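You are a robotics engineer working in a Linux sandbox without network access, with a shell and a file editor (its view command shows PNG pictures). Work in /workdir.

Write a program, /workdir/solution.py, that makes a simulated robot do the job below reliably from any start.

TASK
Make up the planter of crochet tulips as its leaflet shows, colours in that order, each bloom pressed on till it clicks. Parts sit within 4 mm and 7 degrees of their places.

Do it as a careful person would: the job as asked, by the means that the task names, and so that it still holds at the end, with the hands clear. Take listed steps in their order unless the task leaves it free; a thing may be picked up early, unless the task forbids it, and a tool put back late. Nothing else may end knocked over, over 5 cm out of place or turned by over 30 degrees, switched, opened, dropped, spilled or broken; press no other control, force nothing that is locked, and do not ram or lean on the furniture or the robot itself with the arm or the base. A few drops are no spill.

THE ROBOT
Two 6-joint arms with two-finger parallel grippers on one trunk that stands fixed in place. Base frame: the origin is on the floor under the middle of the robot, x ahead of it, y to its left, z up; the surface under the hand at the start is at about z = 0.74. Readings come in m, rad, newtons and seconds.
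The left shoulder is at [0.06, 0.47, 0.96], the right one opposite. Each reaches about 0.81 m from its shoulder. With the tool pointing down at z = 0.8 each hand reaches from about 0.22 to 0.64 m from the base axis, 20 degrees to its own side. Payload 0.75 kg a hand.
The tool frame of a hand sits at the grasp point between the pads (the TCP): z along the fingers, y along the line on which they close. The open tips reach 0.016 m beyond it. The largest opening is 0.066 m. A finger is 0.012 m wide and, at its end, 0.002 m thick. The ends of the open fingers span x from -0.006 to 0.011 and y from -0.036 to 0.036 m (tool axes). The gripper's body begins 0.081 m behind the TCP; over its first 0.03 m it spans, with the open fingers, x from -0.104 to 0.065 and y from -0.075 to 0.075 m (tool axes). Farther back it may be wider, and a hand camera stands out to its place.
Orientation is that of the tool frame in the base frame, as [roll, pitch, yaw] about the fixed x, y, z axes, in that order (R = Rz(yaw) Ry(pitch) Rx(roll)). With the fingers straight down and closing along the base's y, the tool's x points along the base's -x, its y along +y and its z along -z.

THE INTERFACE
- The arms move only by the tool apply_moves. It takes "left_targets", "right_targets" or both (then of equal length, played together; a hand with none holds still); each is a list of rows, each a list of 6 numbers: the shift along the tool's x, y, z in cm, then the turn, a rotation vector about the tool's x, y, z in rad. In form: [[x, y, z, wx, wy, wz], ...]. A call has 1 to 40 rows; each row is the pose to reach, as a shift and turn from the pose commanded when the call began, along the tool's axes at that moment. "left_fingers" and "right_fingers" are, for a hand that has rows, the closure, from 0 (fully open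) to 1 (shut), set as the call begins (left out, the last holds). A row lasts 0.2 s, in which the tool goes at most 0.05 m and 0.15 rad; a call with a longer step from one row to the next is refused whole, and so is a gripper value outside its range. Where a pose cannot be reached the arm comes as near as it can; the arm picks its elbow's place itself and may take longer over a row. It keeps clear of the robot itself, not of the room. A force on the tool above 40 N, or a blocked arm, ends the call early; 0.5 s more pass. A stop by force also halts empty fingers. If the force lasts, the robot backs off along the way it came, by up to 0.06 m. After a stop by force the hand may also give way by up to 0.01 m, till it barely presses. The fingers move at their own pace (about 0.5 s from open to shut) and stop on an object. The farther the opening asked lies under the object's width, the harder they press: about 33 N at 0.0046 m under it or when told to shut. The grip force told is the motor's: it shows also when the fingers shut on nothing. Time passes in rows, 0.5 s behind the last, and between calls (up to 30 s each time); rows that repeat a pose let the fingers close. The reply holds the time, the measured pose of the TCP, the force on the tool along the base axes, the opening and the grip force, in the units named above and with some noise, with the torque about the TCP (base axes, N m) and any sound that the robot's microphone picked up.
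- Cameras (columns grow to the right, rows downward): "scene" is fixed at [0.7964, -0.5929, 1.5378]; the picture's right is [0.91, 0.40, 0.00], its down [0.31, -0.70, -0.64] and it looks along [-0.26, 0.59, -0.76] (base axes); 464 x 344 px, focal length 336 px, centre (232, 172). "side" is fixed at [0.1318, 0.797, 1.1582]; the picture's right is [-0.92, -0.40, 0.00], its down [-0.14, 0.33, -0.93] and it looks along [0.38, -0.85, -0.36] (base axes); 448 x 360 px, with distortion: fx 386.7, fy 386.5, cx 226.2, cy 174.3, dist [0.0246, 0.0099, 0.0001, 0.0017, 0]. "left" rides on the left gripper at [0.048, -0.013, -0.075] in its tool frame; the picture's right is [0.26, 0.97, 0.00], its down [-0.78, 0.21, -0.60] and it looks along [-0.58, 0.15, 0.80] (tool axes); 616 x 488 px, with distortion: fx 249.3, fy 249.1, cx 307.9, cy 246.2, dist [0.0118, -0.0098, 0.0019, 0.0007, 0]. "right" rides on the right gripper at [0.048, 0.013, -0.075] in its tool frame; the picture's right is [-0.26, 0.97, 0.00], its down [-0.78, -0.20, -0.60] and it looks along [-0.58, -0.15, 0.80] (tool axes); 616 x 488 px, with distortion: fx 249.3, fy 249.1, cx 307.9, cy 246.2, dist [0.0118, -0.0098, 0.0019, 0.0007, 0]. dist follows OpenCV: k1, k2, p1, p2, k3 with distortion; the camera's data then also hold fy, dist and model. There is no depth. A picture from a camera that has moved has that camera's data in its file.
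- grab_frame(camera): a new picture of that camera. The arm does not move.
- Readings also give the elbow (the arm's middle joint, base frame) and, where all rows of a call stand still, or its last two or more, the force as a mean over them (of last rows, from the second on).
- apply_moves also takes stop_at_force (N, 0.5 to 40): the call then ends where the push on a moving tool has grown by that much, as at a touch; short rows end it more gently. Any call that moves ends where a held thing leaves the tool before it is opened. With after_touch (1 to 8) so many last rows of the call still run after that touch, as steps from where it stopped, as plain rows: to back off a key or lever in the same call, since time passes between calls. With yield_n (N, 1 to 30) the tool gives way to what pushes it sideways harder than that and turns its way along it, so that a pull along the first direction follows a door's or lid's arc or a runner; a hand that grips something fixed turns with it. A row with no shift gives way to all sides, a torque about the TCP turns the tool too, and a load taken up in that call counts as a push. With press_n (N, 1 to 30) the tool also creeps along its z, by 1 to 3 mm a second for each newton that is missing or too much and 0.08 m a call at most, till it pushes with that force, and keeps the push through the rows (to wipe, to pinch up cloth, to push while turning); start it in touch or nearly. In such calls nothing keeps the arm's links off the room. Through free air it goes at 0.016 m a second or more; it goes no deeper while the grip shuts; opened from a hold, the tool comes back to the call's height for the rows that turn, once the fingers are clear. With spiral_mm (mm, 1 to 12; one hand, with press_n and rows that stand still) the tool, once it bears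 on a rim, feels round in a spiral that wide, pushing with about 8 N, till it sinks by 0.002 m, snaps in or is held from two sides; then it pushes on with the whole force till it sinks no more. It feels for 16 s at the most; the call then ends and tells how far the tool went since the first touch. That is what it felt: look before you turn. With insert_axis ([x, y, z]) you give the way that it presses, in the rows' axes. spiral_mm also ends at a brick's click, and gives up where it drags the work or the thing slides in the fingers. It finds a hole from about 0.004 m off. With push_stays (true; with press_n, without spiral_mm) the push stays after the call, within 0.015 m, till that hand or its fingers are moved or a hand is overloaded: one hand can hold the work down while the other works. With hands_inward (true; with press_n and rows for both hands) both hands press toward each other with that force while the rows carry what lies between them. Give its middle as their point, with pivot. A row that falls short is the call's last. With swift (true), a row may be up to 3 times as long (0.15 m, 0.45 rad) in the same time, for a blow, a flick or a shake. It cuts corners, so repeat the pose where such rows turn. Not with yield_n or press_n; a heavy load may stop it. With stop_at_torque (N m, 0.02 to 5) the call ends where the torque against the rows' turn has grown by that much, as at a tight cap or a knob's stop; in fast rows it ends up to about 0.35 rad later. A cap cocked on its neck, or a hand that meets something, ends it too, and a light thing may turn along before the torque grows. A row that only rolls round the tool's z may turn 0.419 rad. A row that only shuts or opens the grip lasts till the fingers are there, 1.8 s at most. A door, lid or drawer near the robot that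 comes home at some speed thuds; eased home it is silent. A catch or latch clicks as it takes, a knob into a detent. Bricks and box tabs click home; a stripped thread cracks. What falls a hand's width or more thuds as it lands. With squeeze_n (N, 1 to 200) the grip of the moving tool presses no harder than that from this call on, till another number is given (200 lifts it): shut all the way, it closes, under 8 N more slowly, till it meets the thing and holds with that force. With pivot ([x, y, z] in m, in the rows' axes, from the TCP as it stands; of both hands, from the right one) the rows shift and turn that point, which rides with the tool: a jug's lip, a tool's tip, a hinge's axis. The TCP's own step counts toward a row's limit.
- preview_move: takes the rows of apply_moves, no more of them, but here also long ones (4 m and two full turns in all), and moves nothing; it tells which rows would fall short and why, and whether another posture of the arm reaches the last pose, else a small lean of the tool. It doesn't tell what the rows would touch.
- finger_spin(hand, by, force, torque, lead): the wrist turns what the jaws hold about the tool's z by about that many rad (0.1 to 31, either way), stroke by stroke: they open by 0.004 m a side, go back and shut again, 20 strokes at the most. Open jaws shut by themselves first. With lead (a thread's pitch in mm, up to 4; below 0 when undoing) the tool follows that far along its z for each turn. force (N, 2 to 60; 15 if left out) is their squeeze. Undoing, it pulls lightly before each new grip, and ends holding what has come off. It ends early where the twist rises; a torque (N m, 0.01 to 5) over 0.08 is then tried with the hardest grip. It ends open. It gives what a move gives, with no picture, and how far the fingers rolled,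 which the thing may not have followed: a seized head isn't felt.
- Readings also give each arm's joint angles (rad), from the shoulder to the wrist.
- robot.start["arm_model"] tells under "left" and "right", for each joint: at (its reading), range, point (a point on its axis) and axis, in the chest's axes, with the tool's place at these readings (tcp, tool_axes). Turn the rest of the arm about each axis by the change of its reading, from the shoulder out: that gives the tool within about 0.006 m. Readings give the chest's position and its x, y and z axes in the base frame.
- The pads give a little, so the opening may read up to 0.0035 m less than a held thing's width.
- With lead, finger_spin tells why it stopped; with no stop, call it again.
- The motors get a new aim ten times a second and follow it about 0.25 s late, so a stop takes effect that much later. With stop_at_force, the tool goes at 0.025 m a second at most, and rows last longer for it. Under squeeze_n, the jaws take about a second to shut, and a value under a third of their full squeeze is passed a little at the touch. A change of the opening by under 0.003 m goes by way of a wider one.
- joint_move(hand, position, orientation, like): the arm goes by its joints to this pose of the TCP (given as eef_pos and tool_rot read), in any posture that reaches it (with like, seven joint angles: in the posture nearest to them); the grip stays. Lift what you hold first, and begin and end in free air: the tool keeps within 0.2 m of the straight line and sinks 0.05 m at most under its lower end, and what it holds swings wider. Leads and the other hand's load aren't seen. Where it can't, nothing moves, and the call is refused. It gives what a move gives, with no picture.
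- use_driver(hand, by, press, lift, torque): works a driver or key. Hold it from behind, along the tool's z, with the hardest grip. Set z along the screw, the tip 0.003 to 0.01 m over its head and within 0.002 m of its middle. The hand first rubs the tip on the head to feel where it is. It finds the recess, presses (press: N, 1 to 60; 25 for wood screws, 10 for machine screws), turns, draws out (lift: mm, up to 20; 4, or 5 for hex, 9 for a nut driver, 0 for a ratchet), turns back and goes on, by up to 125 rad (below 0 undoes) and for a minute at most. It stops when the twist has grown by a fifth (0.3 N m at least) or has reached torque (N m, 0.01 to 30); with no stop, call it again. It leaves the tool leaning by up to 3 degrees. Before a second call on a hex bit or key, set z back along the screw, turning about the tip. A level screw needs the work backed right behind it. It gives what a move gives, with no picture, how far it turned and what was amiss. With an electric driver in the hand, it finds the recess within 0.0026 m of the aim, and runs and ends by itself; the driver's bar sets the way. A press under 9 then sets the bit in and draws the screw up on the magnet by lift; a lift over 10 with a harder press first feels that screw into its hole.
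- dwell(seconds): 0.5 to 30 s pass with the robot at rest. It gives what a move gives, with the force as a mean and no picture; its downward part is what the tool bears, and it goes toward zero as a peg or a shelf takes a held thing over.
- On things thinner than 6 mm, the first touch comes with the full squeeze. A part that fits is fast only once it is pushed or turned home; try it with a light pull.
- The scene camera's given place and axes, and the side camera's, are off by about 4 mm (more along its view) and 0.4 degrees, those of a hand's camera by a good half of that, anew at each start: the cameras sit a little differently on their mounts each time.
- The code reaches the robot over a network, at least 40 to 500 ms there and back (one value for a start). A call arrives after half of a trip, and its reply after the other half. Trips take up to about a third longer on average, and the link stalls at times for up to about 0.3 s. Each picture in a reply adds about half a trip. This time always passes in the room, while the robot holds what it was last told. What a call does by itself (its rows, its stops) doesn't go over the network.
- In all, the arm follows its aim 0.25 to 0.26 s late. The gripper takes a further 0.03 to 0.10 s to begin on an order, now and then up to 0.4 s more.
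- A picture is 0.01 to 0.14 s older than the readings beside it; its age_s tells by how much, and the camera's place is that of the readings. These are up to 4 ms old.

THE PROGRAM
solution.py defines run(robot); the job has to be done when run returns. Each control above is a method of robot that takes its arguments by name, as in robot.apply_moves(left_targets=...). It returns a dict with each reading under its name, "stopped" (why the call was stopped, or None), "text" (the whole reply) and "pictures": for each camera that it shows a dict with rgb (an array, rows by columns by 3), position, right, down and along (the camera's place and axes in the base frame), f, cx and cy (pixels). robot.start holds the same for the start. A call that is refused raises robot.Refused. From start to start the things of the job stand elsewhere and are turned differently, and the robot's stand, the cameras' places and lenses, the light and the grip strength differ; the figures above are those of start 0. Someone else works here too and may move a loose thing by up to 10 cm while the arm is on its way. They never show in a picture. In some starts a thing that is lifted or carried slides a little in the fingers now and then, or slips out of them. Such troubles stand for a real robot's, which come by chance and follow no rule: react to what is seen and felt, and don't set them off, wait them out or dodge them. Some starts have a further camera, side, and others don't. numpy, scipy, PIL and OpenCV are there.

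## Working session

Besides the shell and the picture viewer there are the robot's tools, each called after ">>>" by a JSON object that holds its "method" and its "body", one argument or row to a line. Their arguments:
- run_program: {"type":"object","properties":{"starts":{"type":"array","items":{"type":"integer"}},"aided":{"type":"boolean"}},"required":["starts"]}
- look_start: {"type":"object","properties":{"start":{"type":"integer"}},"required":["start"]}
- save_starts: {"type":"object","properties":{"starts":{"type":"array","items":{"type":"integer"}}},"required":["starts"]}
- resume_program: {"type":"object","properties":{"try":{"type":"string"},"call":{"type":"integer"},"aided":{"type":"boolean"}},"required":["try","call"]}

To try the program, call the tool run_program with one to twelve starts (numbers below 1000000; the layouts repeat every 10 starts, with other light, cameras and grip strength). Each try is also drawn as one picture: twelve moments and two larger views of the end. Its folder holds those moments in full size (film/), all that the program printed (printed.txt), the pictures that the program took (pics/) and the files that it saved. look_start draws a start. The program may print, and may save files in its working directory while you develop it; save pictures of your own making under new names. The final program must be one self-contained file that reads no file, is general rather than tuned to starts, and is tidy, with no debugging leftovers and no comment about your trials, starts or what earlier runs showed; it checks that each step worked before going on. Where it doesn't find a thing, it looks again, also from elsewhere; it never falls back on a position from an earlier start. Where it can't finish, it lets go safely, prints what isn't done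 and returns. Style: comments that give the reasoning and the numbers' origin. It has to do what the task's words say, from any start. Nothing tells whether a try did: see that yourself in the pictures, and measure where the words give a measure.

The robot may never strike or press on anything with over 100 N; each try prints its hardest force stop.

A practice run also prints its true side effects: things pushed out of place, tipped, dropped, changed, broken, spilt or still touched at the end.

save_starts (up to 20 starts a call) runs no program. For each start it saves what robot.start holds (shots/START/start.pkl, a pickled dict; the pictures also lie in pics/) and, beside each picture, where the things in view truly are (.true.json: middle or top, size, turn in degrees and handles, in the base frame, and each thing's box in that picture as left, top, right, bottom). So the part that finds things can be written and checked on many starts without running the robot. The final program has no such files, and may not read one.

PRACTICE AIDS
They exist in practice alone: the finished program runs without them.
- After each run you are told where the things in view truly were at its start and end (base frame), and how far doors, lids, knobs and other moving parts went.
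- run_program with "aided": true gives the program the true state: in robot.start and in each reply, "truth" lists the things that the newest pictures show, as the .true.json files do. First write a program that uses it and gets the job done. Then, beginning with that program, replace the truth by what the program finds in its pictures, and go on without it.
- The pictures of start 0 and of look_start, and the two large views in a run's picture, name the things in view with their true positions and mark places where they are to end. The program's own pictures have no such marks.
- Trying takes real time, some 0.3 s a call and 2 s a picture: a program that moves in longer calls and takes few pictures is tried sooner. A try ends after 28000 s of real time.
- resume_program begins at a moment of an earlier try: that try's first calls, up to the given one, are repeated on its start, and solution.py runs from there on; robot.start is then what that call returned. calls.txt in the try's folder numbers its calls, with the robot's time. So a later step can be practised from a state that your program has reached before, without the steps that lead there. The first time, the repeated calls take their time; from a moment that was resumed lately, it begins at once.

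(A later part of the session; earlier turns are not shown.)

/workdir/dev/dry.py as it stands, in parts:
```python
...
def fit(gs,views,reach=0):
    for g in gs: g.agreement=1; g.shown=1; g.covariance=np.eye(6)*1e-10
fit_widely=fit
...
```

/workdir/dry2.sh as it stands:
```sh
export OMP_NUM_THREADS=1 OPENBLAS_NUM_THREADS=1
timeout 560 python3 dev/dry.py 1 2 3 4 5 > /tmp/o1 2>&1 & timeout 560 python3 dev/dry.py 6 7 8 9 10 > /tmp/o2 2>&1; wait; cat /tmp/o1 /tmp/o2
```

```bash
cd /workdir && cat src/50_planning.py
```

```text
# ----------------------------------------------------------------------------
# Planning: room for the hand, routes, holds and places to watch from
# ----------------------------------------------------------------------------

LEAST_ROOM, GOOD_ROOM = 1.5 * MM, 12 * MM  # at a slow, measured pose
TRAVEL_ROOM = 20 * MM  # on the move, where the arm trails and cuts corners
TRAVEL_HEIGHT = 85 * MM  # over the tallest loose part, which someone may have moved
LINK_RADIUS = 40 * MM
BETWEEN_ARMS = 15 * MM  # extra, since the robot's own guard bends the moves before they touch


class NoWay(Trouble):
    """The arm has not moved, as it found no free way."""


def link_axes(arm, q):
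    """Points along the upper arm and the forearm."""
    elbow, wrist = arm.chain.links(q)[:2]
    share = np.linspace(0, 1, 9)[:, None]
    return np.concatenate([elbow[..., None, :] + share * (end - elbow)[..., None, :]
                           for end in (arm.chain.shoulder, wrist)], axis=-2)


def hand_corners(opening):
    finger = FINGER.corners + [0, opening / 2, 0]
    return np.vstack([finger, finger * [1, -1, 1], HAND_BODY.corners])


def height(tools, opening, load=None):
    """The gap between hand and table in each pose; load holds points of a held part, in the tool frame."""
    points = np.vstack([hand_corners(opening)] + [load] * (load is not None))
    return (tools.R[..., 2, :] @ points.T).min(-1) + tools.p[..., 2] - TABLE_Z


def off_trunk(tools):
    """The gap between the hand's corners and the robot's trunk in each pose."""
    x, z = (tools.R[..., k, :] @ HAND_BODY.corners.T + tools.p[..., k, None] for k in (0, 2))
    return np.maximum(x - TRUNK_X, z - TRUNK_Z).min(-1)


def tightness(room):
    """What speaks against a pose with so little room."""
    return np.where(room < LEAST_ROOM, np.inf, 3 * np.maximum(1 - room / GOOD_ROOM, 0) ** 2)


def arm_skin(arm, q, opening):
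    """Points on the surface of an arm and its hand."""
    finger = FINGER.skin[::3] + [0, opening / 2, 0]
    hand = np.vstack([finger, finger * [1, -1, 1], HAND_BODY.skin[::12]])
    ball = LINK_RADIUS * unit([way for way in itertools.product((-1, 0, 1), repeat=3) if any(way)])
    return np.vstack([arm.chain.tool(q).place(hand), (link_axes(arm, q)[:, None] + ball).reshape(-1, 3)])


class Space:
    """The things that one arm has to keep clear of: the table, points on things and on the other arm."""

    def __init__(self, arm, things, other_arm=np.zeros((0, 3))):
        self.arm = arm
        self.tree = cKDTree(np.vstack([things, other_arm]))
        self.points = np.ascontiguousarray(self.tree.data.T, np.float32)
        self.extra = np.r_[np.zeros(len(things)), np.full(len(other_arm), BETWEEN_ARMS)]

    def room(self, q, opening, load=None, enough=TRAVEL_ROOM):
        """The smallest gap to anything in each posture, up to enough."""
        tools, corners = self.arm.chain.tool(q), hand_corners(opening)
        room = np.minimum(height(tools, opening, load), self._gaps(link_axes(self.arm, q), LINK_RADIUS, enough))
        if load is not None:
            room = np.minimum(room, self._gaps(tools.place(load), 2 * MM, enough))
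        low, high = corners.min(0) - enough - BETWEEN_ARMS, corners.max(0) + enough + BETWEEN_ARMS
        for k in np.flatnonzero(room > 0):
            x, y, z = np.float32(tools.R[k].T) @ self.points - np.float32(tools.p[k] @ tools.R[k])[:, None]
            y = np.abs(y)
            near = np.flatnonzero((x > low[0]) & (x < high[0]) & (y < high[1]) & (z > low[2]) & (z < high[2]))
            local = np.c_[x[near], y[near], z[near]]
            gaps = np.minimum(HAND_BODY.gap(local), FINGER.gap(local - [0, opening / 2, 0]))
            room[k] = (gaps - self.extra[near]).min(initial=room[k])
        return room

    def _gaps(self, centres, radius, enough):
        gaps, nearest = self.tree.query(centres, distance_upper_bound=enough + BETWEEN_ARMS + radius)
        return (gaps - radius - np.r_[self.extra, 0][nearest]).min(-1, initial=enough)

    def route(self, start, goal, opening, load=None):
        """Postures from start to goal: the shortest free way over a few points between them.

        The ends may be tight and low; the room and the height asked for grow with the distance from them.
        A longer way is taken if it wins room sooner, as by drawing straight back from between leaves.
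        """
        chain, ends = self.arm.chain, np.array([start, goal])
        tools, end_room = chain.tool(ends), self.room(ends, opening, load)
        end_height = height(tools, opening, load)
        vias = [chain.solve(tools.shifted(UP * up * MM - tools.R[..., 2] * back * MM))
                for up, back in ((0, 50), (0, 100), (50, 0), (50, 50), (100, 0), (60, 120), (170, 60))]
        random = np.random.default_rng(0)
        mixes = random.dirichlet([1] * 3, 30) @ np.vstack([vias[-1], self.arm.parked]) + random.normal(0, 0.15, (30, 6))
        nodes = np.vstack(vias + [self.arm.parked, mixes])
        nodes = np.vstack([ends, nodes[chain.possible(nodes)]])
        sweep = length((nodes[:, None] - nodes) * [0.5, 0.5, 0.4, 0.15, 0.2, 0.1])  # about what the hand moves
        cost, checked = sweep + 0.03, set()

        def leg(i, j):
            return np.linspace(nodes[i], nodes[j], int(sweep[i, j] / (12 * MM)) + 3)

        def risk(i, j):
            q = leg(i, j)
            way = chain.tool(q).p[:, None] - tools.p
            high = np.minimum((end_height - 10 * MM + 0.5 * length(way[..., :2])).min(1), TRAVEL_HEIGHT)
            if (height(chain.tool(q), opening, load) < high).any():
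                return np.inf
            room = self.room(q, opening, load)
            need = np.minimum((end_room - 2 * MM + 0.25 * np.maximum(length(way) - 60 * MM, 0)).min(1), TRAVEL_ROOM)
            wish = np.clip((end_room + 0.3 * length(way)).min(1), LEAST_ROOM, GOOD_ROOM)
            return np.inf if (room < need).any() else 0.3 * (np.maximum(1 - room / wish, 0) ** 2).sum()

        while True:
            before = sparse.csgraph.dijkstra(cost, indices=0, return_predecessors=True)[1]
            if before[1] < 0:
                raise NoWay(f"there is no free way for the {self.arm.side} arm")
            way = [1]
            while way[0]:
                way.insert(0, before[way[0]])
            unchecked = [(i, j) for i, j in zip(way, way[1:]) if (i, j) not in checked]
            if not unchecked:
                return np.vstack([leg(i, j)[1:] for i, j in zip(way, way[1:])])
            i, j = unchecked[0]
            cost[i, j] = cost[j, i] = cost[i, j] + risk(i, j)
            checked |= {(i, j), (j, i)}


SETTING_RISE = 30 * MM  # a part is set down on the table from so high
WIDE, LOOSE = 16 * MM, 8 * MM  # the spare opening with which the hand comes to a part and leaves it
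WITHDRAWAL = (12 * MM, 40 * MM)  # an opened hand leaves by so much up and back


def backed_off(tools, away):
    """Tool poses shifted up and back by away, but not toward either jaw."""
    across = tools.R[..., 1]
    return tools.shifted((UP - across * across[..., 2:]) * away[0] - tools.R[..., 2] * away[1])


def rough_holds(part):
    """Any pinches that the open hand can get round, for a part that lies so that no proper hold can be had.

    A pinch is judged by nine lines from pad to pad: most must pass through the part, about equally far.
    """
    kind, skin, holds = part.kind, part.skin, []
    pose, across = kind.turned(part.pose)[0], np.arange(-33, 34) * MM
    lines = np.array(block((1 * MM, 4.5 * MM, 8 * MM), across, (5 * MM, 9.5 * MM, 14 * MM)))
    spots = pose.place([hull.points.mean(0) for hull in kind.shape.hulls] + [hold.tool.place(PINCH) for hold in kind.holds[::5]])
    for spot, heading, tilt, bank in itertools.product(spots, range(0, 360, 15), (10, 30, 45), (0, -15, 15)):
        R = leaning(heading * DEG, tilt * DEG) @ about(0, bank * DEG)
        tool = Pose(spot - R @ PINCH, R)
        tool = tool.shifted(UP * max(2 * MM - height(tool, 40 * MM), 0))
        inside = kind.shape.gap(pose.local(tool.place(lines))).reshape(3, -1, 3) < 0.3 * MM
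        pieces, _ = ndimage.label(inside.any((0, 2)))  # of two blades, only the one at the spot is meant
        inside &= (pieces == pieces[np.argmax((pieces > 0) / (np.abs(across) + MM))])[:, None]
        hit = inside.any(1)
        if hit.sum() < 6:
            continue
        first, last = across[inside.argmax(1)[hit]], -across[inside[:, ::-1].argmax(1)[hit]]
        tool = tool.shifted(R[:, 1] * (first.min() + last.max()) / 2)
        dislike = ((np.ptp(first) + np.ptp(last)) / (8 * MM)) ** 2 + (9 - hit.sum()) / 2
        dislike += length(pose.local(spot) - kind.shape.middle) / (30 * MM)
        hold = Hold(pose.inverse() @ tool, last.max() - first.min(), dislike, fits=False, squeeze=12, rough=True)
        local = np.vstack([backed_off(tool, np.multiply(kind.approach, share)).local(skin) for share in (0, 0.2, 0.5)])
        local[:, 1] = np.abs(local[:, 1]) - hold.opening(WIDE) / 2
        holds += [hold] * bool(dislike < 8 and FINGER.gap(local).min() > 2 * MM)
    return holds


class Stop:
    """The ways in which an arm could take a part from some places, or leave it there.

    There is a way for each place, each turn in which the part looks the same and
    each hold. At first a way costs only the arm's strain and the nearness of trunk and
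    table; the room between other things, which is slow to work out, is added on demand.
    """

    def __init__(self, space, kind, places, holds, rise=None):
        """Without rise the part is taken; else it is brought down from so high above."""
        self.space, self.arm, self.holds, self.checked = space, space.arm, holds, set()
        self.rise, self.away, self.spare = (kind.lift, kind.approach, WIDE) if rise is None else (rise, WITHDRAWAL, LOOSE)
        self.places = kind.turned(places)
        chain, tools = self.arm.chain, self.places[:, :, None] @ stacked([hold.tool for hold in holds])
        near = length(tools.p - chain.hand * tools.R[..., 2] - chain.shoulder) < chain.upper + chain.fore
        sensible = near & (tools.R[..., 2, 2] < -0.25) & (np.abs(tools.R[..., 2, 1]) < np.sin(kind.bank * DEG))
        q = self.postures(tools[sensible])
        # Where the wrist would spin on so short a way, it is nearly straight in between.
        smooth = np.abs(q - q[:, :1]).max((1, 2), initial=0) < 1.2
        strain = chain.strain(q)
        cramp = tightness(np.minimum(off_trunk(tools[sensible]), off_trunk(backed_off(tools[sensible], self.away))))
        self.strain, self.cost = np.full((2,) + sensible.shape, np.inf)
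        self.strain[sensible] = np.where(smooth, (strain[:, 0] + strain.max(1)) / 2 + cramp, np.inf)
        self.cost[sensible] = self.strain[sensible] + tightness(height(tools[sensible], holds[0].width + self.spare))

    def postures(self, tools):
        """At the part, on the open hand's way (two) and on the part's way straight up (three)."""
        poses = [backed_off(tools, np.multiply(self.away, share)) for share in (0, 0.35, 1)]
        poses += [tools.shifted(UP * self.rise * share) for share in (0.15, 0.5, 1)]
        return self.arm.chain.solve(stacked(poses, tools.p.ndim - 1))

    def check(self, way):
        space, hold = self.space, self.holds[way[2]]
        q = self.postures(self.places[way[:2]] @ hold.tool)
        room = space.room(q[:3], hold.opening(self.spare), enough=GOOD_ROOM).min()
        if room > LEAST_ROOM:
            room = min(room, space.room(q[3:], hold.width, enough=GOOD_ROOM).min())
        self.cost[way] = self.strain[way] + tightness(room)
        self.checked.add(way)

    def best(self):
        """The cheapest way: its place, turn and hold."""
        while True:
            way = np.unravel_index(self.cost.argmin(), self.cost.shape)
            if way in self.checked or np.isinf(self.cost[way]):
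                return way
            self.check(way)

    def cheapest(self):
        return self.cost[self.best()]


@dataclass
class Move:
    """The first move of a plan: an arm takes a part at source and leaves it at target."""
    cost: float = np.inf  # of the whole plan
    arm: Arm = None
    hold: Hold = None
    source: Pose = None
    target: Pose = None
    last: bool = True
    away: tuple = None  # from where the open hand comes
    spare: float = None  # and with how much spare opening

    @property
    def spoilt(self):
        """Whether the part has turned so far in the fingers that the move has to be planned anew."""
        return length(rotvec_of(self.arm.grip.R @ self.hold.tool.R)) > 6 * DEG


def first_move(starts, goals, goal_cost=0.0, puts=(), picks=(), stage_cost=0.0, direct=True):
    """The cheapest plan from starts to goals, with up to two rests on the table between.

    starts, goals, puts and picks have a Stop for each arm; a grip is
    an arm together with a hold. Room is checked only along the best plan so far.
    """
    def costs(stops):
        return np.concatenate([stop.cost.min(1) for stop in stops], axis=1)  # by place and grip

    def way(stops, place, grip):
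        side, hold = divmod(grip, len(starts[0].holds))
        return stops[side], (place, stops[side].cost[place, :, hold].argmin(), hold)

    dislike = np.array([hold.dislike for stop in starts for hold in stop.holds])
    while True:
        start, goal = costs(starts)[0] + dislike, costs(goals) + np.reshape(goal_cost, (-1, 1))
        onward, resting = [goal.min(0)], []
        if puts:
            put, pick = costs(puts), costs(picks) + dislike
            for _ in range(2):
                resting.append((pick + onward[-1]).min(1) + stage_cost)
                via = (put + resting[-1][:, None]).min(0)
                onward.append(np.minimum(onward[0], via))
            if not direct:
                onward[-1] = via
        grip = (start + onward[-1]).argmin()
        total, plan = start[grip] + onward[-1][grip], [way(starts, 0, grip)]
        if np.isinf(total):
            return Move()
        for left in reversed(range(len(resting))):
            if onward[left + 1][grip] != onward[0][grip]:
                place = (put[:, grip] + resting[left]).argmin()
                plan.append(way(puts, place, grip))
                grip = (pick[place] + onward[left]).argmin()
                plan.append(way(picks, place, grip))
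        plan.append(way(goals, goal[:, grip].argmin(), grip))
        unchecked = [(stop, index) for stop, index in plan[:1] + plan[:0:-1] if index not in stop.checked]
        if not unchecked:
            (start, source), (end, target) = plan[:2]
            return Move(total, start.arm, start.holds[source[2]], start.places[source[:2]], end.places[target[:2]],
                        len(plan) == 2, start.away, start.spare)
        stop, index = unchecked[0]
        stop.check(index)


def lookouts(space, points, parts, eyes, nearest, steepness):
    """Postures from which an arm's camera sees these points, the best first.

    A good one is near, is not hidden by the parts or a hand, and looks across
    the lines of sight from the eyes that have looked already, and down by about steepness.
    """
    arm, middle = space.arm, points.mean(0)
    around, up, far, lift, pan = (grid.ravel() for grid in np.meshgrid(
        np.arange(0, 360, 15) * DEG, np.array([22, 33, 45, 60]) * DEG, nearest * np.array([1, 1.25, 1.55, 1.95, 2.45, 3.4]),
        np.array([2, 12, 22]) * DEG, np.array([-25, 0, 25]) * DEG))
    eye = middle + far[:, None] * (about(2, around) @ about(1, -up))[..., 0]
    tools = arm.looking(eye, eye + apply(about(2, pan), middle - eye), lift)
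    q = arm.chain.solve(tools)
    strain = arm.chain.strain(q)
    able = strain < 2.5
    eye, tools, q, strain, around, up, far = (column[able] for column in (eye, tools, q, strain, around, up, far))
    seen = np.zeros(len(q))
    for point in points:
        rays = unit(eye - point)
        met = [hand_entry(arm.other.tool, arm.other.opening, point, rays),
               hand_entry(UPRIGHT, FULL_OPENING, arm.chain.mount().p, -apply(transposed(tools.R), rays), 4 * MM, body=False)]
        met += [part.met(point, rays) for part in parts]
        # What stands close behind is in the way too if it is green, like most that is measured.
        behind = [part.met(point, -rays, 2 * MM) for part in parts if part.kind in (STEM_KIND, LEAVES_KIND)]
        x, y, z = np.abs(apply(transposed(tools.R @ arm.chain.mount().R), rays).T)
        met.append(np.where((x < 1.1 * z) & (y < 0.85 * z), np.inf, 0))  # the picture spans 1.23 by 0.98 each way
        seen += np.isinf(np.min(met, axis=0)) * (1 - 0.7 * np.isfinite(np.min(behind + [far * np.inf], axis=0)))
    worth = (seen / len(points)) ** 2 / far / (1 + strain / 2) / (1 + ((up - steepness) / (25 * DEG)) ** 2)
    for k, earlier in enumerate(eyes):
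        apart = around - np.arctan2(*(earlier - middle)[1::-1])
        worth *= 0.1 + (np.sin(apart) ** 2 if k == 0 else np.minimum(wrap(apart) ** 2, 0.3))
    for k in np.argsort(-worth):
        if worth[k] > 0 and space.room(q[k:k + 1], FULL_OPENING)[0] >= TRAVEL_ROOM:
            yield q[k]
```

```bash
cd /workdir && cat src/80_job.py; cat build.py
```

```text
# ----------------------------------------------------------------------------
# Deciding which part goes where next
# ----------------------------------------------------------------------------

CORRIDOR = 45 * MM  # beside the dragged planter, for the hand on its wall
SPINE = np.outer(np.linspace(-130, 130, 9), [1, 0, 0]) * MM  # the planter lies within PLANTER_RADIUS of these
PLANTER_RADIUS = 43 * MM


def drag_paths(start, sites, bend, count=13):
    """Poses on the ways from start to sites. The larger bend is, the later they go sideways."""
    share = np.linspace(0, 1, count)
    shift, turned = sites.p - start.p, wrap(yaw_of(sites) - yaw_of(start), np.pi)
    return standing(start.p[0] + np.multiply.outer(shift[..., 0], share),
                    start.p[1] + np.multiply.outer(shift[..., 1], share ** bend),
                    yaw_of(start) + np.multiply.outer(turned, share))


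def swept(part, paths):
    """Whether the planter, dragged along each of these paths, would come too close to a part."""
    gaps = level_gaps(part.skin, paths.place(SPINE)).min(-1)
    return gaps.min(-1) < np.minimum(PLANTER_RADIUS + CORRIDOR, gaps[..., 0] - 4 * MM)


class Planner(Worker):
    def __init__(self, robot):
        super().__init__(robot)
        self.root = Slot(PLANTER_KIND, part=self.planter)
        self.steps = []  # the leaflet's steps, each a list of slots
        self.decided = False  # whether the planter's site is chosen
        self.path = None  # along which the planter is still to be dragged
        self.random = np.random.default_rng(0)  # a plan that fails is tried with other resting places next time

    def lay_out(self, colours):
        """The leaflet's steps: pad, stems, leaves, blooms in these colours from the left, toadstool."""
        pad = Slot(PAD_KIND, self.root)
        stems = [Slot(STEM_KIND, pad, (*hole[:2], rise)) for hole, rise in zip(HOLES, STEM_RISES)]
        self.steps = [[pad], stems, [Slot(LEAVES_KIND, stem, (0, 0, -stem.offset[2])) for stem in stems],
                      [Slot(BLOOM_KINDS[colour], stem) for colour, stem in zip(colours, stems)],
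                      [Slot(TOADSTOOL_KIND, pad, (*HOLES[5, :2], 0))]]

    @property
    def slots(self):
        return [slot for step in self.steps for slot in step]

    @property
    def site(self):
        """Where the planter is to be filled, with its first hole on the robot's left."""
        if self.pad.fitted:
            return self.pad.pose @ standing(0, 0, z=-PAD_KIND.seat)
        return leftward(self.path[-1] if self.path else self.planter.pose)

    def loose(self, kind=None):
        return [part for part in self.placed([self.planter, self.rack])
                if not part.fitted and kind in (None, part.kind)]

    def movable(self):
        """The loose parts that can stand about on the table."""
        return [part for part in self.loose() if part.kind is not STEM_KIND]

    def finished(self, site):
        """Points on the planter with all its flowers."""
        return np.vstack([slot.planned(site).place(slot.kind.shape.skin) for slot in [self.root] + self.slots[:-1]])

    def spaces(self, without=(), extra=()):
        """Each arm's space, with the other arm parked."""
        return [self.space(arm, without, [arm.other.parked], extra) for arm in self.arms]

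    def bare_spaces(self, *extra):
        """The same, as if the rack were the only part on the table."""
        return self.spaces([part for part in self.parts if part is not self.rack], extra)

    def picking_costs(self, parts, planter):
        """How hard it is to take each part with these points for the planter, and no loose part in the way."""
        spaces = self.bare_spaces(planter)
        return np.array([min(Stop(space, part.kind, part.pose[None], part.holds).cheapest() for space in spaces)
                         for part in parts])

    def choose_site(self):
        """Find the place for the planter at which the job is easiest, and the way there.

        Where it stands, an arm seldom reaches both a part and that part's hole.
        """
        start, parts = self.planter.pose, self.movable()
        x, y, turned = np.mgrid[0.3:0.62:0.02, -0.16:0.2:0.02, -45:46:15].reshape(3, -1)
        turned = np.r_[0, turned] * DEG
        sites = leftward(standing(np.r_[start.p[0], x], np.r_[start.p[1], y], yaw_of(start) + turned))
        fixed = np.vstack([self.clutter.skin, self.rack.skin])
        rest = np.array([part.kind.resting_cost for part in parts])
        bends, costs, before = (1, 3, 8), [], self.picking_costs(parts, self.planter.skin)
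        for bend in bends:
            paths = drag_paths(start, sites, bend)
            gaps = level_gaps(fixed, paths.place(SPINE)).min(-1) - PLANTER_RADIUS
            free = gaps.min(1) > np.minimum(15 * MM, gaps[:, 0] - 2 * MM)
            cost = np.where(free, 0.1 * bend + 2 * np.clip(1 - gaps[:, -1] / (50 * MM), 0, 1), np.inf)
            for part, price in zip(parts, np.where(np.isfinite(before), rest, 30)):
                cost[free] += price * swept(part, paths[free])
            costs.append(cost)
        cost = np.min(costs, axis=0) + 8 * length(sites.p - start.p) + 4 * np.abs(turned)
        cost[1:] += 2  # for dragging it at all
        free = np.flatnonzero(np.isfinite(cost))
        for slot in self.slots:
            cost[free] += self.fitting_cost(slot, sites[free])

        def path_to(site):
            return drag_paths(start, sites[site], bends[np.argmin(costs, axis=0)[site]]) if site else None

        # The costs that ask for the room round the hand are slow to work out, so only the best sites get them.
        least, known = self.picking_costs(parts, np.zeros((0, 3))).clip(max=30), set()
        while cost.argmin() not in known:
            best = cost.argmin()
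            known.add(best)
            if len(known) > 25:
                cost[np.setdiff1d(free, list(known))] = np.inf
            early = np.minimum(before, self.picking_costs(parts, sites[best].place(PLANTER.skin))) + rest
            cost[best] += (np.minimum(self.picking_costs(parts, self.finished(sites[best])), early).clip(max=30) - least).sum()
            cost[best] += self.closing_cost(sites[best])
            if best:
                cost[best] += min(first_move(*self.drag_stops(path_to(best)[[0, -1]], self.bare_spaces())).cost, 10)
        self.path, self.decided = path_to(cost.argmin()), True

    def fitting_cost(self, slot, sites):
        """The arms' strain in filling a slot with the planter at each site, with a rest on the way if need be."""
        kind, costs = slot.kind, []
        holds = [hold for hold in kind.holds if hold.fits and hold.tilt == 45 and (kind is PAD_KIND or hold.dislike < 0.3)]
        dislike = np.array([hold.dislike for hold in holds])
        for space in self.spaces():
            goal = Stop(space, kind, slot.planned(sites), holds, slot.hover).strain + dislike
            if kind is TOADSTOOL_KIND:  # the flowers beside it leave room only for a hand that points toward them
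                goal = goal[:, np.r_[-5:6]]
            starts = Stop(space, kind, stacked([part.pose for part in self.parts if part.kind is kind]), holds).strain.min(1)
            costs.append((goal.min(1) + np.minimum(starts.min(0), kind.resting_cost)).min(1))
        # Both arms must get near: one to hold the part and one to watch.
        farther = np.max([length(slot.planned(sites).p - arm.chain.shoulder) for arm in self.arms], axis=0)
        return np.minimum(np.min(costs, axis=0), 30) + 10 * np.maximum(farther - 0.8, 0)

    def closing_cost(self, site):
        """How hard it is to get the toadstool in beside the flowers. To change hands, it has to be laid down."""
        slot, kind = self.slots[-1], TOADSTOOL_KIND
        spaces = self.bare_spaces(self.finished(site))
        starts, goals = ([Stop(space, kind, pose[None], kind.holds, rise) for space in spaces]
                         for pose, rise in ((self.loose(kind)[0].pose, None), (slot.planned(site), slot.hover)))
        return min(first_move(starts, goals).cost, kind.resting_cost + min(goal.cheapest() for goal in goals), 30)

    def in_the_way(self):
        """The parts that the planter would run into, or that its flowers would put out of reach."""
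        parts = [part for part in self.movable() if part is not self.pad]
        now, later = (self.picking_costs(parts, skin) for skin in (self.planter.skin, self.finished(self.site)))
        shut_in = [part for part, cost, then in zip(parts, now, later) if cost + part.kind.resting_cost < then]
        return [part for part in self.movable() if part in shut_in or self.path and swept(part, self.path)]

    def drag_stops(self, path, spaces):
        """For each arm, the ways to take the planter at a path's start, and to leave it at its other poses."""
        starts, ends = ([Stop(space, PLANTER_KIND, poses, PLANTER_KIND.holds, rise) for space in spaces]
                        for poses, rise in ((path[:1], None), (path[1:], 0)))
        for stop in starts + ends:
            stop.cost[:, 1] = np.inf  # it can't be turned end for end
        return starts, ends

    def plan_drag(self):
        """The move that takes the planter farthest along its path, and that stretch of the path."""
        start, holds, spaces = self.planter.pose, PLANTER_KIND.holds, self.spaces([self.planter])
        path = self.path[min(length(self.path.p - start.p).argmin(), len(self.path.p) - 3):]
        share = np.linspace(0, 1, len(path.p))
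        # The way begins where the planter truly is, and joins the planned one at its end.
        first = PLANTER_KIND.like(start, path[0])
        path = standing(*(path.p + np.outer(1 - share, first.p - path[0].p)).T[:2],
                        yaw_of(path) + (1 - share) * wrap(yaw_of(first) - yaw_of(path[0])))
        starts, ends = self.drag_stops(path, spaces)
        while True:
            move = first_move(starts, ends, goal_cost=6 * (1 - share[1:]) + 2 * (share[1:] < 1))
            if not move.arm:
                raise Trouble("no hand can drag the planter")
            stretch, side = path[:length(path.p - move.target.p).argmin() + 1], self.arms.index(move.arm)
            q = move.arm.chain.solve(stretch @ move.hold.tool)
            free = (spaces[side].room(q, move.hold.width) > 5 * MM) & np.isfinite(move.arm.chain.strain(q))
            if free.all():
                return move, stretch
            ends[side].cost[max(free.argmin() - 1, 0):, :, holds.index(move.hold)] = np.inf

    def resting_places(self, part, rests=None):
        """Free places on the table for a part, in one of these rests, and what speaks against each."""
        kind, random = part.kind, self.random
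        upright = part.pose.R[2, 2] > 0.9
        # A toadstool stands only on its point, and a stem not at all; all else is best left standing.
        rests = rests or (kind.rests[1:2] if kind in (TOADSTOOL_KIND, STEM_KIND) else kind.rests[:1 if upright else 2])
        count = 700 if kind.round and all(rest.R[2, 2] > 0.9 for rest in rests) else 2500  # more where its yaw matters
        x, y, yaw = random.uniform((0.2, -0.42, 0), (0.66, 0.6, 2 * np.pi), (int(2.4 * count), 3)).T
        places = standing(x, y, yaw) @ stacked(rests)[random.integers(len(rests), size=len(x))]
        things = [self.clutter.skin] + [other.skin for other in self.placed([part])]
        for other in self.loose():  # the hand comes to a far part low over the table
            way = min((arm.chain.shoulder - other.pose.p for arm in self.arms), key=length) * [1, 1, 0]
            if other is not part and length(way) > 0.55:
                things.append(other.pose.p + np.outer(np.linspace(0, length(way) - 0.55, 20), unit(way)))
        skin = kind.shape.skin
        footprints = places.place(np.vstack([skin[random.choice(len(skin), 60)], kind.shape.corners[::7]]))
        gaps = level_gaps(np.vstack(things), footprints).min(1)
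        if self.path:
            spines = self.path.place(SPINE).reshape(-1, 3)
            gaps = np.minimum(gaps, level_gaps(spines, footprints, 0.2).min(1) - PLANTER_RADIUS - CORRIDOR)
        free = gaps > 12 * MM
        cost = kind.resting_cost + 2 * np.clip(1 - gaps / (60 * MM), 0, 1) ** 2 + 2 * length(places.p - part.pose.p)
        best = np.flatnonzero(free)[np.argsort(cost[free])][:count]
        return places[best], cost[best]

    def plan(self, parts, slot):
        """The best first move toward filling a slot with one of these parts, and that part."""
        for rests in (False, True):
            move, part = min([(self.plan_part(part, slot, rests), part) for part in parts], key=lambda pair: pair[0].cost)
            if move.cost < 2 * slot.kind.resting_cost:
                break
        return move, part

    def plan_aside(self, parts):
        """The best move that takes one of these parts to a place where it can wait, and that part."""
        moves = [(self.plan_part(part, self.open_slots(part.kind)[0], True, early=True), part) for part in parts]
        return min(moves, key=lambda pair: pair[0].cost)

    def plan_part(self, part, slot, rests, early=False):
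        """The first move toward a slot, with rests on the table if allowed.

        A part that is moved early must rest, and at a place where it can be had when its turn has come.
        """
        kind = part.kind
        # What has failed is not just tried again: after misses, chance has a say in the choice of the hold.
        holds = [replace(hold, dislike=hold.dislike + self.random.uniform(0, min(part.misses, 3))) for hold in part.holds]
        now = later = self.spaces([part])
        if early:
            planter = self.site.place(PLANTER.skin) if part is self.pad else self.finished(self.site)
            later = self.spaces([part, self.planter, self.pad], [planter])
        holder = next((arm for arm in self.arms if arm.held is part), None)
        if holder:
            holds.append(replace(holder.hold, tool=holder.grip.inverse(), dislike=0))
        seat = (slot.planned(self.site) if early else slot.pose).shifted(UP * kind.drop)
        starts = [Stop(space, kind, part.pose[None], holds) for space in now]
        goals = [Stop(space, kind, seat[None], holds, slot.hover - kind.drop) for space in now]
        for start, goal in zip(starts, goals):
            goal.cost[..., [not hold.fits for hold in holds]] = np.inf
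            if early:
                goal.checked = set(np.ndindex(goal.cost.shape))
            if holder:
                start.cost[:], start.checked = np.inf, {(0, 0, len(holds) - 1)}
                start.cost[0, 0, -1] = 0 if start.arm is holder else np.inf
        places, cost = self.resting_places(part) if rests else (None, [])
        if not len(cost):
            return Move() if early else first_move(starts, goals)
        puts = [Stop(space, kind, places, holds, SETTING_RISE) for space in now]
        picks = [Stop(space, kind, places, holds) for space in later]
        for pick in picks:
            pick.cost[..., len(holds) - bool(holder):] = np.inf
        return first_move(starts, goals, 0.0, puts, picks, cost, direct=not early)

    def plan_rough(self, part):
        """The move that gets hold of a part somehow, so that it can be laid down at a better place."""
        holds = rough_holds(part)
        starts = [Stop(space, part.kind, part.pose[None], holds) for space in self.spaces([part]) if holds]
        return first_move(starts, starts) if holds else Move()

    def plan_turning(self, slot):
        """The move that turns a leaf pair toward straight, by 20 degrees at the most.

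        Its neighbours may leave no room at its sleeve. So the jaws come round a blade's tip as if it
        were turned already, and bring it to their middle as they shut. About 4 degrees are lost in play.
        """
        part = slot.part
        angle = wrap(yaw_of(slot.plumb) - yaw_of(part.pose), np.pi)
        angle = np.sign(angle) * min(abs(angle) + 4 * DEG, 20 * DEG)
        turning = standing(0, 0, angle, 0)
        stops = [Stop(space, part.kind, (part.pose @ turning)[None], BLADE_TIPS, rise=0) for space in self.spaces([part])]
        for stop in stops:
            stop.spare += np.ptp(LEAVES.corners[:, 1]) * abs(angle)
        move = first_move(stops, stops)
        if move.arm:
            move.target, move.source = move.source, move.source @ turning.inverse()
            move.hold = replace(move.hold, tool=turning @ move.hold.tool)
        return move

    def plan_adjusting(self, slot):
        """The move that takes a slot's part as it sits and leaves it as it should sit, in the little room that there is."""
        part, holds = slot.part, [hold for hold in slot.kind.holds if hold.fits]
        poses = stacked([part.pose, part.kind.like(slot.plumb, part.pose)])
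        stops = [Stop(space, part.kind, poses, holds, rise=0) for space in self.spaces([part])]
        while True:
            costs = np.array([stop.cost.sum(0) for stop in stops]) + [hold.dislike for hold in holds]
            side, turned, hold = np.unravel_index(costs.argmin(), costs.shape)
            stop, ways = stops[side], [(place, turned, hold) for place in range(2)]
            if np.isinf(costs.min()):
                return self.plan_turning(slot) if part.kind is LEAVES_KIND else Move()
            if stop.checked.issuperset(ways):
                return Move(costs.min(), stop.arm, holds[hold], stop.places[0, turned], away=stop.away, spare=stop.spare)
            for way in ways:
                stop.check(way)

    def open_slots(self, kind):
        """A kind's empty slots, in an order that keeps the filled ones out of the hand's way."""
        slots = [slot for slot in self.slots if slot.kind is kind and not slot.part]
        shoulder, site = self.arms[int(self.rack.pose.p[1] < 0)].chain.shoulder, self.site
        if kind is LEAVES_KIND:  # the far row first, since the hand comes from across
            ahead = site.R[:, 1] * np.sign(site.R[:, 1] @ (site.p - shoulder))
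            return sorted(slots, key=lambda slot: -round(ahead @ (slot.planned(site).p - site.p) / (8 * MM)))
        return sorted(slots, key=lambda slot: -length(slot.planned(site).p - shoulder))
#!/usr/bin/env python3
import sys,glob
s=''.join(open(f).read() for f in sorted(glob.glob('/workdir/src/*.py')))
for f in sys.argv[1:]: s+='\n\n'+open(f).read()
open('/workdir/solution.py','w').write(s.rstrip('\n')+'\n')
compile(s,'solution.py','exec')
```

```bash
cd /workdir && grep -n "agreement" dev/dry.py | head; sed -i 's/g\.agreement=/g.marked=.25; g.agreement=/' dev/dry.py; grep -n "marked" dev/dry.py | head -3; timeout 575 sh dry2.sh 2>&1 | cut -c1-420 | tail -30
```

```text
16:    for g in gs: g.agreement=1; g.shown=1; g.covariance=np.eye(6)*1e-10
16:    for g in gs: g.marked=.25; g.agreement=1; g.shown=1; g.covariance=np.eye(6)*1e-10
1 site [52,6,100] 25s pa>[28,10]:L3.0 DRAG:L0.9@19[52,6,100] pa:L1.2 (27,87) (34,117) st:L0.1 (21,102) st:L0.4 (21,102) st:L0.4 (21,102) st:L0.0 (21,102) st:L0.5 (21,117) le:L1.9 (26,72) le:L2.0 (26,57) le>[26,0]:L5.9 le:R2.0 (21,91) le:L2.1 (21,72) le>[65,45]:L5.7 le:L2.3 (26,87) (19,89) (19,89) (19,74) re>[33,-12]:R3.2 re:L0.0 (21,116) ye:L0.0 (21,116) pu:R0.6 (21,84) wh:R0.1 (21,106) pi:R0.1 (21,106) (19,89) (24,8
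2 site [42,7,-167] 30s re>[37,36]:L4.5 DRAG:L0.0@0[42,7,-167] pa:R1.5 (27,93) (27,63) st:L0.5 (26,102) st:L0.0 (26,71) st:L0.4 (26,86) st:L0.4 (21,101) st:L0.0 (21,101) le:L2.5 (21,116) le:L2.4 (17,117) le:L4.4 (21,116) le>[65,49]:L5.4 le:L2.1 (17,117) le>[52,40]:L5.8 le:L2.1 (17,117) (20,89) (20,89) (20,89) re:L0.0 (21,86) ye:R1.0 (17,101) pu:R0.1 (17,123) wh:R0.1 (17,122) pi:R2.3 (17,108) (25,74) (25,89) (20,89) to
3 site [42,4,72] 54s wh>[53,-19]:R2.8 pa>[28,38]:L3.3 to>[63,56]:L5.6 DRAG:L0.1@0[42,4,72] pa:L1.2 (27,97) (43,127) st:L0.0 (21,98) st:L0.4 (21,98) st:L0.4 (21,98) st:L0.5 (21,113) st:L0.0 (21,98) le>[44,50]:L5.6 le:L2.3 (21,99) le:L1.9 (17,114) le:L4.7 (21,116) le>[52,49]:L5.8 le:L2.1 (21,114) le>[64,46]:L6.7 le:L2.1 (17,114) (19,89) (19,89) (19,89) re:L0.1 (21,112) ye:R1.5 (17,101) pu:R0.0 (21,108) wh:R0.0 (21,108)
4 site [34,12,95] 77s pi>[52,-16]:R2.9 ye>[45,45]:L3.4 pa>[28,-26]:R3.4 to>[26,41]:L5.3 DRAG:L0.1@0[34,12,95] pa:R1.2 (27,88) (34,118) st:L0.0 (21,103) st:L0.4 (26,106) st:L0.4 (26,106) st:L0.0 (26,106) st:L0.5 (26,89) le:L1.6 (21,137) le:L1.7 (21,137) le:L2.0 (21,104) le:L2.2 (21,104) le>[62,22]:L5.7 le:L2.1 (17,104) (19,89) (19,89) (19,89) re:L3.3 (21,127) ye:L0.0 (21,133) pu:R0.2 (37,103) wh:R0.0 (21,117) pi:R0.0 
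5 site [52,-1,73] 6s pa>[65,-39]:R3.5 DRAG:R0.8@-19[52,-1,73] pa:R1.2 (27,94) (34,64) st:L0.4 (21,100) st:L0.5 (26,85) st:L0.4 (21,100) st:L0.5 (26,84) st:L0.0 (26,84) le:L2.3 (26,100) le:L2.1 (21,115) le>[34,11]:L5.7 le:R2.1 (26,65) le>[64,35]:L5.3 le:L2.2 (21,100) le>[65,28]:L6.3 le:L2.1 (17,115) (20,89) (20,59) (20,89) re:R2.9 (17,110) ye:L0.0 (21,114) pu:R0.2 (21,94) wh:R0.0 (21,109) pi:R0.0 (21,109) (20,74) (25,
6 site [54,-1,52] 43s pa>[37,-41]:R3.4 DRAG:R0.6@-20[54,-1,52] pa:R1.8 (27,88) (34,118) st:L0.2 (21,104) st:L0.8 (26,74) st:L0.5 (21,104) st:L0.5 (21,119) st:L0.1 (21,104) le:L2.0 (21,104) le:L2.1 (21,119) le:L2.5 (17,119) le:L2.5 (26,104) le>[64,39]:L5.8 le:L2.4 (21,104) (20,74) (20,74) (20,74) re>[38,-1]:R3.3 re:L0.2 (21,89) ye:R0.7 (17,104) pu:R0.7 (21,103) wh:R0.0 (21,103) pi:R0.0 (21,103) (20,59) (20,90) (20,74)
7 site [38,0,60] 32s ye>[32,-32]:R2.8 pa>[29,13]:L3.9 DRAG:R0.6@0[38,0,60] pa:L1.2 (27,98) (34,128) st:L0.0 (26,82) st:L0.4 (26,97) st:L0.4 (26,97) st:L0.5 (26,112) st:L0.0 (26,97) le:L3.8 (21,112) le:L5.0 (21,113) le:L3.5 (21,115) le>[36,28]:L5.5 le:L2.3 (21,113) le>[32,20]:L5.4 le:L2.1 (21,113) (20,89) (20,89) (19,89) re:R0.6 (17,113) ye:R0.0 (21,112) pu:R0.5 (17,128) wh:R0.0 (17,127) pi:R0.0 (21,112) (20,89) (25,8
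8 site [36,4,66] 110s ye>[33,-30]:R2.9 pi>[26,-28]:R3.2 pa>[62,48]:L3.5 DRAG:R0.3@0[36,4,66] pa:L1.2 (27,89) (43,119) st:L0.0 (21,105) st:L0.4 (26,105) st:L0.4 (21,120) st:L0.5 (26,105) st:L0.0 (21,105) le:L2.3 (21,91) le:L2.5 (21,105) le:L3.5 (21,105) le:L4.9 (21,105) le>[37,36]:L5.5 le:L2.1 (17,121) (19,89) (19,89) (20,90) re:R1.2 (17,102) ye:R0.1 (17,131) pu:L8.1 (21,83) wh:R0.0 (17,116) pi:R0.0 (17,116) (19,89) (
9 site [34,6,74] 97s pi>[27,-22]:R3.0 pa>[29,46]:L3.3 DRAG:L0.0@0[34,6,74] pa:L1.2 (34,96) (34,126) st:L0.0 (21,97) st:L0.4 (21,112) st:L0.4 (26,112) st:L0.0 (26,112) st:L0.5 (21,112) le:L1.8 (21,143) le:L2.0 (17,112) le:L2.9 (21,112) le>[53,44]:L5.2 le:L2.1 (21,112) le>[63,42]:L6.3 le:L2.2 (21,112) (20,89) (19,89) (19,89) re:R1.1 (17,112) ye:R0.2 (17,112) pu:R3.3 (17,105) wh:R0.0 (21,112) pi:R0.0 (21,112) (20,89) (2
```

```bash
cd /workdir && head -40 src/10_kinematics.py; cat src/30_arm.py
```

```text
import contextlib
import itertools
from dataclasses import dataclass, field, replace
from functools import cached_property, lru_cache

import cv2
import numpy as np
from scipy import ndimage, sparse
from scipy.optimize import least_squares, linear_sum_assignment
from scipy.spatial import ConvexHull, cKDTree
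from scipy.spatial.transform import Rotation

# ----------------------------------------------------------------------------
# Geometry helpers. Lengths are in m and angles in rad, in the base frame.
# ----------------------------------------------------------------------------

MM = 1e-3
DEG = np.pi / 180
UP = np.array([0.0, 0.0, 1.0])
TABLE_Z = 0.74


def unit(v):
    v = np.asarray(v, float)
    return v / np.maximum(np.linalg.norm(v, axis=-1, keepdims=True), 1e-12)


def length(v):
    return np.linalg.norm(v, axis=-1)


def wrap(angle, period=2 * np.pi):
    return (angle + period / 2) % period - period / 2


def turn(rotvec):
    return Rotation.from_rotvec(rotvec).as_matrix()


def rotvec_of(R):


# ----------------------------------------------------------------------------
# Moving a soft, sticky arm precisely
# ----------------------------------------------------------------------------

class Trouble(Exception):
    """A step that did not work; the caller may look again and retry."""


class Hopeless(Exception):
    """The job can't be finished."""


FULL_OPENING = 66 * MM
FULL_SQUEEZE = 200  # N; this lifts the limit
LIGHT_SQUEEZE = 3  # N; for a planted part, on which a firmer grip would act as a lever and drag the pad along

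# A joint rests below its aim by SAG for each N m of weight on it, and friction
# holds it back by STICK plus STICK_BY_LOAD for each N m. It yields by GIVE for
# each N m of a push. All are in rad, measured as aim minus reading.
SAG = np.array([0, 3.0, 2.9, 16, 12, 0]) * 1e-3
STICK = np.array([4.0, 3.5, 3.0, 2, 2, 4]) * 1e-3
STICK_BY_LOAD = np.array([0, 1.3, 1.2, 0, 0, 0]) * 1e-3
GIVE = np.array([3.0, 4.0, 3.7, 16, 11, 40]) * 1e-3


class Arm:
    """One arm, steered through the aims of its joints so as to allow for their lag."""

    def __init__(self, link, side):
        self.link, self.side = link, side
        self.chain = Chain(link.robot.start, side)
        self.update(link.robot.start)
        self.trim = np.zeros((2, 6))  # learnt lag beyond the model, going down and going up
        self.lose_aim()
        # Parked, the hand hangs in front of its shoulder, 0.3 m above the table.
        self.parked = self.chain.solve(Pose(self.chain.shoulder + [0.24, 0, 0.09], leaning(0, 0.1)))
        self.held = None  # the part in the fingers
        self.grip = None  # its pose in the tool frame
        self.hold = None  # how it was taken
        self.misses = 0  # and how often it has missed its place since

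    def update(self, reply):
        self.q = self.chain.read(reply, self.side)
        self.opening = reply[self.side + "_gripper_width"]

    @property
    def tool(self):
        return self.chain.tool(self.q)

    @property
    def other(self):
        return next(arm for arm in self.link.arms.values() if arm is not self)

    @property
    def load(self):
        """Points of the held part in the tool frame, or None."""
        skin = self.held and self.held.kind.shape.skin
        return self.held and self.grip.place(skin[::1 + len(skin) // 600])

    def learn_camera(self, views):
        """Find the fingers in this camera's pictures; they are its grey card."""
        brightest = np.max([view.rgb.max(2) for view in views], axis=0)
        always_dark = (brightest < 0.45 * np.percentile(brightest, 75)).astype(np.uint8)
        core = cv2.erode(always_dark, np.ones((9, 9))) > 0
        self.grey = np.mean([view.rgb[core].mean(0) for view in views], axis=0)
        self.finger_pixels = cv2.dilate(always_dark, np.ones((13, 13))) > 0

    def aims(self, q, way=0):
        """The aims that bring the joints to q, going up (way 1), down (-1) or resting (0)."""
        load = self.chain.weight_torque(q)
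        trim = (self.trim[0] * (1 - way) + self.trim[1] * (1 + way)) / 2
        return q - SAG * load + way * (STICK + STICK_BY_LOAD * np.abs(load)) + trim

    def lose_aim(self):
        """Rows count from the commanded pose, which after a stop can only be guessed."""
        self.aim, self.aim_known = self.aims(self.q), False

    def regain_aim(self):
        """joint_move takes an absolute pose, so it makes the commanded pose known again."""
        aim = self.aims(self.q)
        pose = self.chain.nominal(aim)
        with contextlib.suppress(Trouble):
            reply = self.link.call("joint_move", hand=self.side, position=pose.p.tolist(),
                                   orientation=Rotation.from_matrix(pose.R).as_euler("xyz").tolist(),
                                   like=np.insert(aim * self.chain.sign, 2, 0.0).tolist())
            self.aim, self.aim_known = aim, not reply["stopped"]

    def _rows(self, poses, **options):
        """Command poses of the faultless arm's tool, 40 at the most."""
        rows = self.chain.nominal(self.aim).inverse() @ poses
        reply = self.link.call("apply_moves", **options, **{
            self.side + "_targets": np.c_[rows.p * 100, rotvec_of(rows.R).round(9)].tolist()})
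        self.aim = self.chain.solve_nominal(poses[-1])
        if reply["stopped"]:
            self.lose_aim()
        self.check_grip()
        if reply["stopped"]:
            raise Trouble(f"the {self.side} arm was stopped: {reply['stopped']}")

    def check_grip(self):
        if self.held and self.opening < self.hold.width / 2:
            part = self.release()
            part.lost = True
            raise Trouble(f"the {part.kind.name} slipped out of the fingers")

    def release(self):
        """Note that the held part is held no longer."""
        part, self.held = self.held, None
        part.pose = self.tool @ self.grip
        return part

    def _steps(self, path):
        """How far the tool shifts and turns from each posture to the next."""
        pose = self.chain.nominal(path)
        return length(np.diff(pose.p, axis=0)), length(rotvec_of(pose.R[1:] @ transposed(pose.R[:-1])))

    def send(self, aims):
        """Command these aims, with rows put between where a step is near the limits of 0.05 m and 0.15 rad."""
        aims = np.vstack([self.aim, aims])
        shifts, turns = self._steps(aims)
        cuts = np.maximum(shifts / 0.045, turns / 0.135)
        cuts[0] = max(cuts[0], np.abs(aims[1] - aims[0]).max() / 0.03)  # a gentle start
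        aims = np.vstack([np.linspace(a, b, int(cut) + 2)[1:] for a, b, cut in zip(aims, aims[1:], cuts)])
        for first in range(0, len(aims), 40):
            self._rows(self.chain.nominal(aims[first:first + 40]))

    def _paced(self, path, stride):
        """The path cut into even rows, with a gentle start and end."""
        shifts, turns = self._steps(path)
        effort = np.max([shifts / stride, turns / 0.11, np.abs(np.diff(path, axis=0)).max(1) / 0.15], axis=0)
        done = np.r_[0, np.cumsum(effort + 1e-9)]
        rows = np.arange(np.ceil(done[-1]) + 1) + 0.5
        share = np.cumsum(np.minimum(1, np.minimum(rows, rows[::-1])))
        marks = np.r_[0, share / share[-1]] * done[-1]
        return np.stack([np.interp(marks, done, joint) for joint in path.T], axis=1)

    def follow(self, path, stride=0.03, relax=True, learn=True):
        """Go through these postures, by stride a row.

        A joint that is held by friction slowly creeps on to its aim, so at the
        end the aims are relaxed to the middle of the friction band.
        """
        path = self._paced(np.vstack([self.q, path]), stride)
        way = np.clip(np.diff(path, axis=0) / 0.05e-3, -1, 1)
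        aims = self.aims(path[1:], way)
        self.send(np.vstack([aims, aims[-1], aims[-1]] + [self.aims(path[-1])] * relax))
        miss = path[-1] - self.q
        if np.abs(miss).max() > 0.08:  # far more than friction and load explain
            self.lose_aim()
            raise Trouble(f"the {self.side} arm did not arrive")
        if learn:
            lesson = np.clip(miss, -0.01, 0.01) * (np.abs(way[-1]) == 1)
            self.trim += lesson * (0.3 + 0.15 * np.outer([-1, 1], way[-1]))
            self.trim = np.clip(self.trim, -0.03, 0.03)

    def straight(self, goal, stride=0.01, **options):
        path = self.chain.solve(self.tool.toward(goal, np.linspace(0, 1, 16)[1:]))
        if not self.chain.possible(path).all() or np.abs(np.diff(path, axis=0)).max() > 0.5:
            raise Trouble(f"the {self.side} arm can't go straight there")
        self.follow(path, stride, **options)

    def slide(self, shift, stride=0.003):
        """Shift the aim without any turn, which would add a jitter of some mrad."""
        rows = int(np.clip(np.ceil(length(shift) / stride), 2, 39))
        share = np.r_[np.arange(1, rows + 1), rows] / rows
        self._rows(self.chain.nominal(self.aim).shifted(share[:, None] * shift))

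    def _speeds(self, point):
        """How a point that rides with the tool moves with each joint."""
        J = self.chain.jacobian(self.q + self.chain.errors[OFFSETS])
        return J[:3] - cross_matrix(self.tool.R @ point) @ J[3:]

    def settle(self, goal, point, tolerance, tries=5):
        """Nudge the arm till a point that rides with the tool is at goal.

        Each joint is taken as a hinge with play: it stays put till its aim has
        left the friction band. The band is taken narrow so as to fall short.
        """
        for _ in range(tries):
            wanted, shift = goal - self.tool.place(point), np.zeros(3)
            if length(wanted) < tolerance:
                break
            low = np.minimum(self.aims(self.q, -0.8), self.aim)
            high = np.maximum(self.aims(self.q, 0.8), self.aim)
            by_shift, speeds = np.linalg.inv(self.chain.jacobian(self.aim))[:, :3], self._speeds(point)
            for _ in range(60):
                aim = self.aim + by_shift @ shift
                shift += 0.6 * (wanted - speeds @ (aim - np.clip(aim, low, high)))
            self.slide(shift)
        return length(goal - self.tool.place(point))

    def come_down_to(self, pose, point, tolerance):
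        """Arrive at pose from above with this point of the tool on its plumb line.

        Each arrival scatters by about 1 mm, but the readings show by how much,
        and from there a short way straight down drifts by only a third of that.
        So the hand bobs up and comes down again till an arrival is good.
        """
        bias = np.zeros(3)
        for attempt in range(14):
            bob = pose.shifted(bias + np.outer([8, 4, 0], UP) * MM)
            self.follow(self.chain.solve(bob), stride=0.004, relax=False, learn=attempt % 4 == 0)
            miss = pose.place(point) - self.tool.place(point)
            if length(miss[:2]) < tolerance * (1 + attempt / 10) and abs(miss[2]) < 1.5 * MM:
                return
            if attempt > 1 and length(miss) > 5 * MM:
                raise Trouble(f"something holds the {self.side} hand back")
            bias = np.clip(bias + 0.5 * miss * (attempt % 4 > 0), -4 * MM, 4 * MM)

    def lower(self, point, bottom, force, step, done=lambda: False):
        """Take a point of the tool straight down to bottom, pushing with force at the most.

        Aiming deeper would make a blocked tool skid sideways, as the joints give
        unequally. So the way that is owed is turned into a force, and each joint
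        is given its own share of that force.
        """
        start, lag = self.tool, self.aim - self.aims(self.q)
        top = start.place(point)
        wanted, drift = top[2], np.zeros(3)
        while not done():
            at, speeds = self.tool.place(point), self._speeds(point)
            owed = max(at[2] - wanted, 0)
            push = owed / (speeds[2] ** 2 @ GIVE)
            if push > force or at[2] < bottom[2] - 2 * MM:
                break
            advance = np.clip(at[2] - bottom[2], 3 * MM, step)
            wanted -= advance
            drift[:2] += 0.5 * np.clip(bottom - at, -2 * MM, 2 * MM)[:2]
            drift = np.clip(drift, -4 * MM, 4 * MM)
            q = self.chain.solve(start.shifted(drift + UP * (wanted + owed - top[2])))
            aim = self.aims(q) + lag - GIVE * speeds[2] * push
            self.send(np.array([(self.aim + aim) / 2, aim, aim]))
        self.send(np.array([self.aims(self.q)] * 2))

    def fingers(self, opening, squeeze=FULL_SQUEEZE):
        closure = float(np.clip(1 - opening / FULL_OPENING, 0, 1))
        self._rows(self.chain.nominal(self.aim[None]), squeeze_n=squeeze, **{self.side + "_fingers": closure})

    def look(self):
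        picture = self.link.call("grab_frame", camera=self.side)["pictures"][self.side]
        for arm in (self, self.other):
            arm.check_grip()
        return View(picture, self, self.other)

    def looking(self, eye, at, lift=20 * DEG):
        """Tool poses from which the camera at eye sees at, lift off the fingers' direction.

        The open fingers hide the sides of the picture from about 22 degrees on.
        """
        gaze = unit(at - eye)
        R = leaning(np.arctan2(gaze[..., 1], gaze[..., 0]), np.arccos(-gaze[..., 2]) - lift)
        return Pose(eye - apply(R, self.chain.mount().p), R)


class Link:
    """The robot's two arms, kept up to date by every reply."""

    def __init__(self, robot):
        self.robot = robot
        self.pressing = None  # the slot that a click would come from
        self.arms = {side: Arm(self, side) for side in ("left", "right")}

    def call(self, name, **arguments):
        try:
            reply = getattr(self.robot, name)(**arguments)
        except self.robot.Refused as refusal:
            raise Trouble(f"{name} was refused: {refusal}") from None
        sounds = [line for line in reply["text"].splitlines() if line.startswith("heard")]
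        if self.pressing and any("snap" in sound or "click" in sound for sound in sounds):
            self.pressing.clicked = True
        for arm in self.arms.values():
            if arm.side + "_eef_pos" in reply:
                arm.update(reply)
        return reply
```

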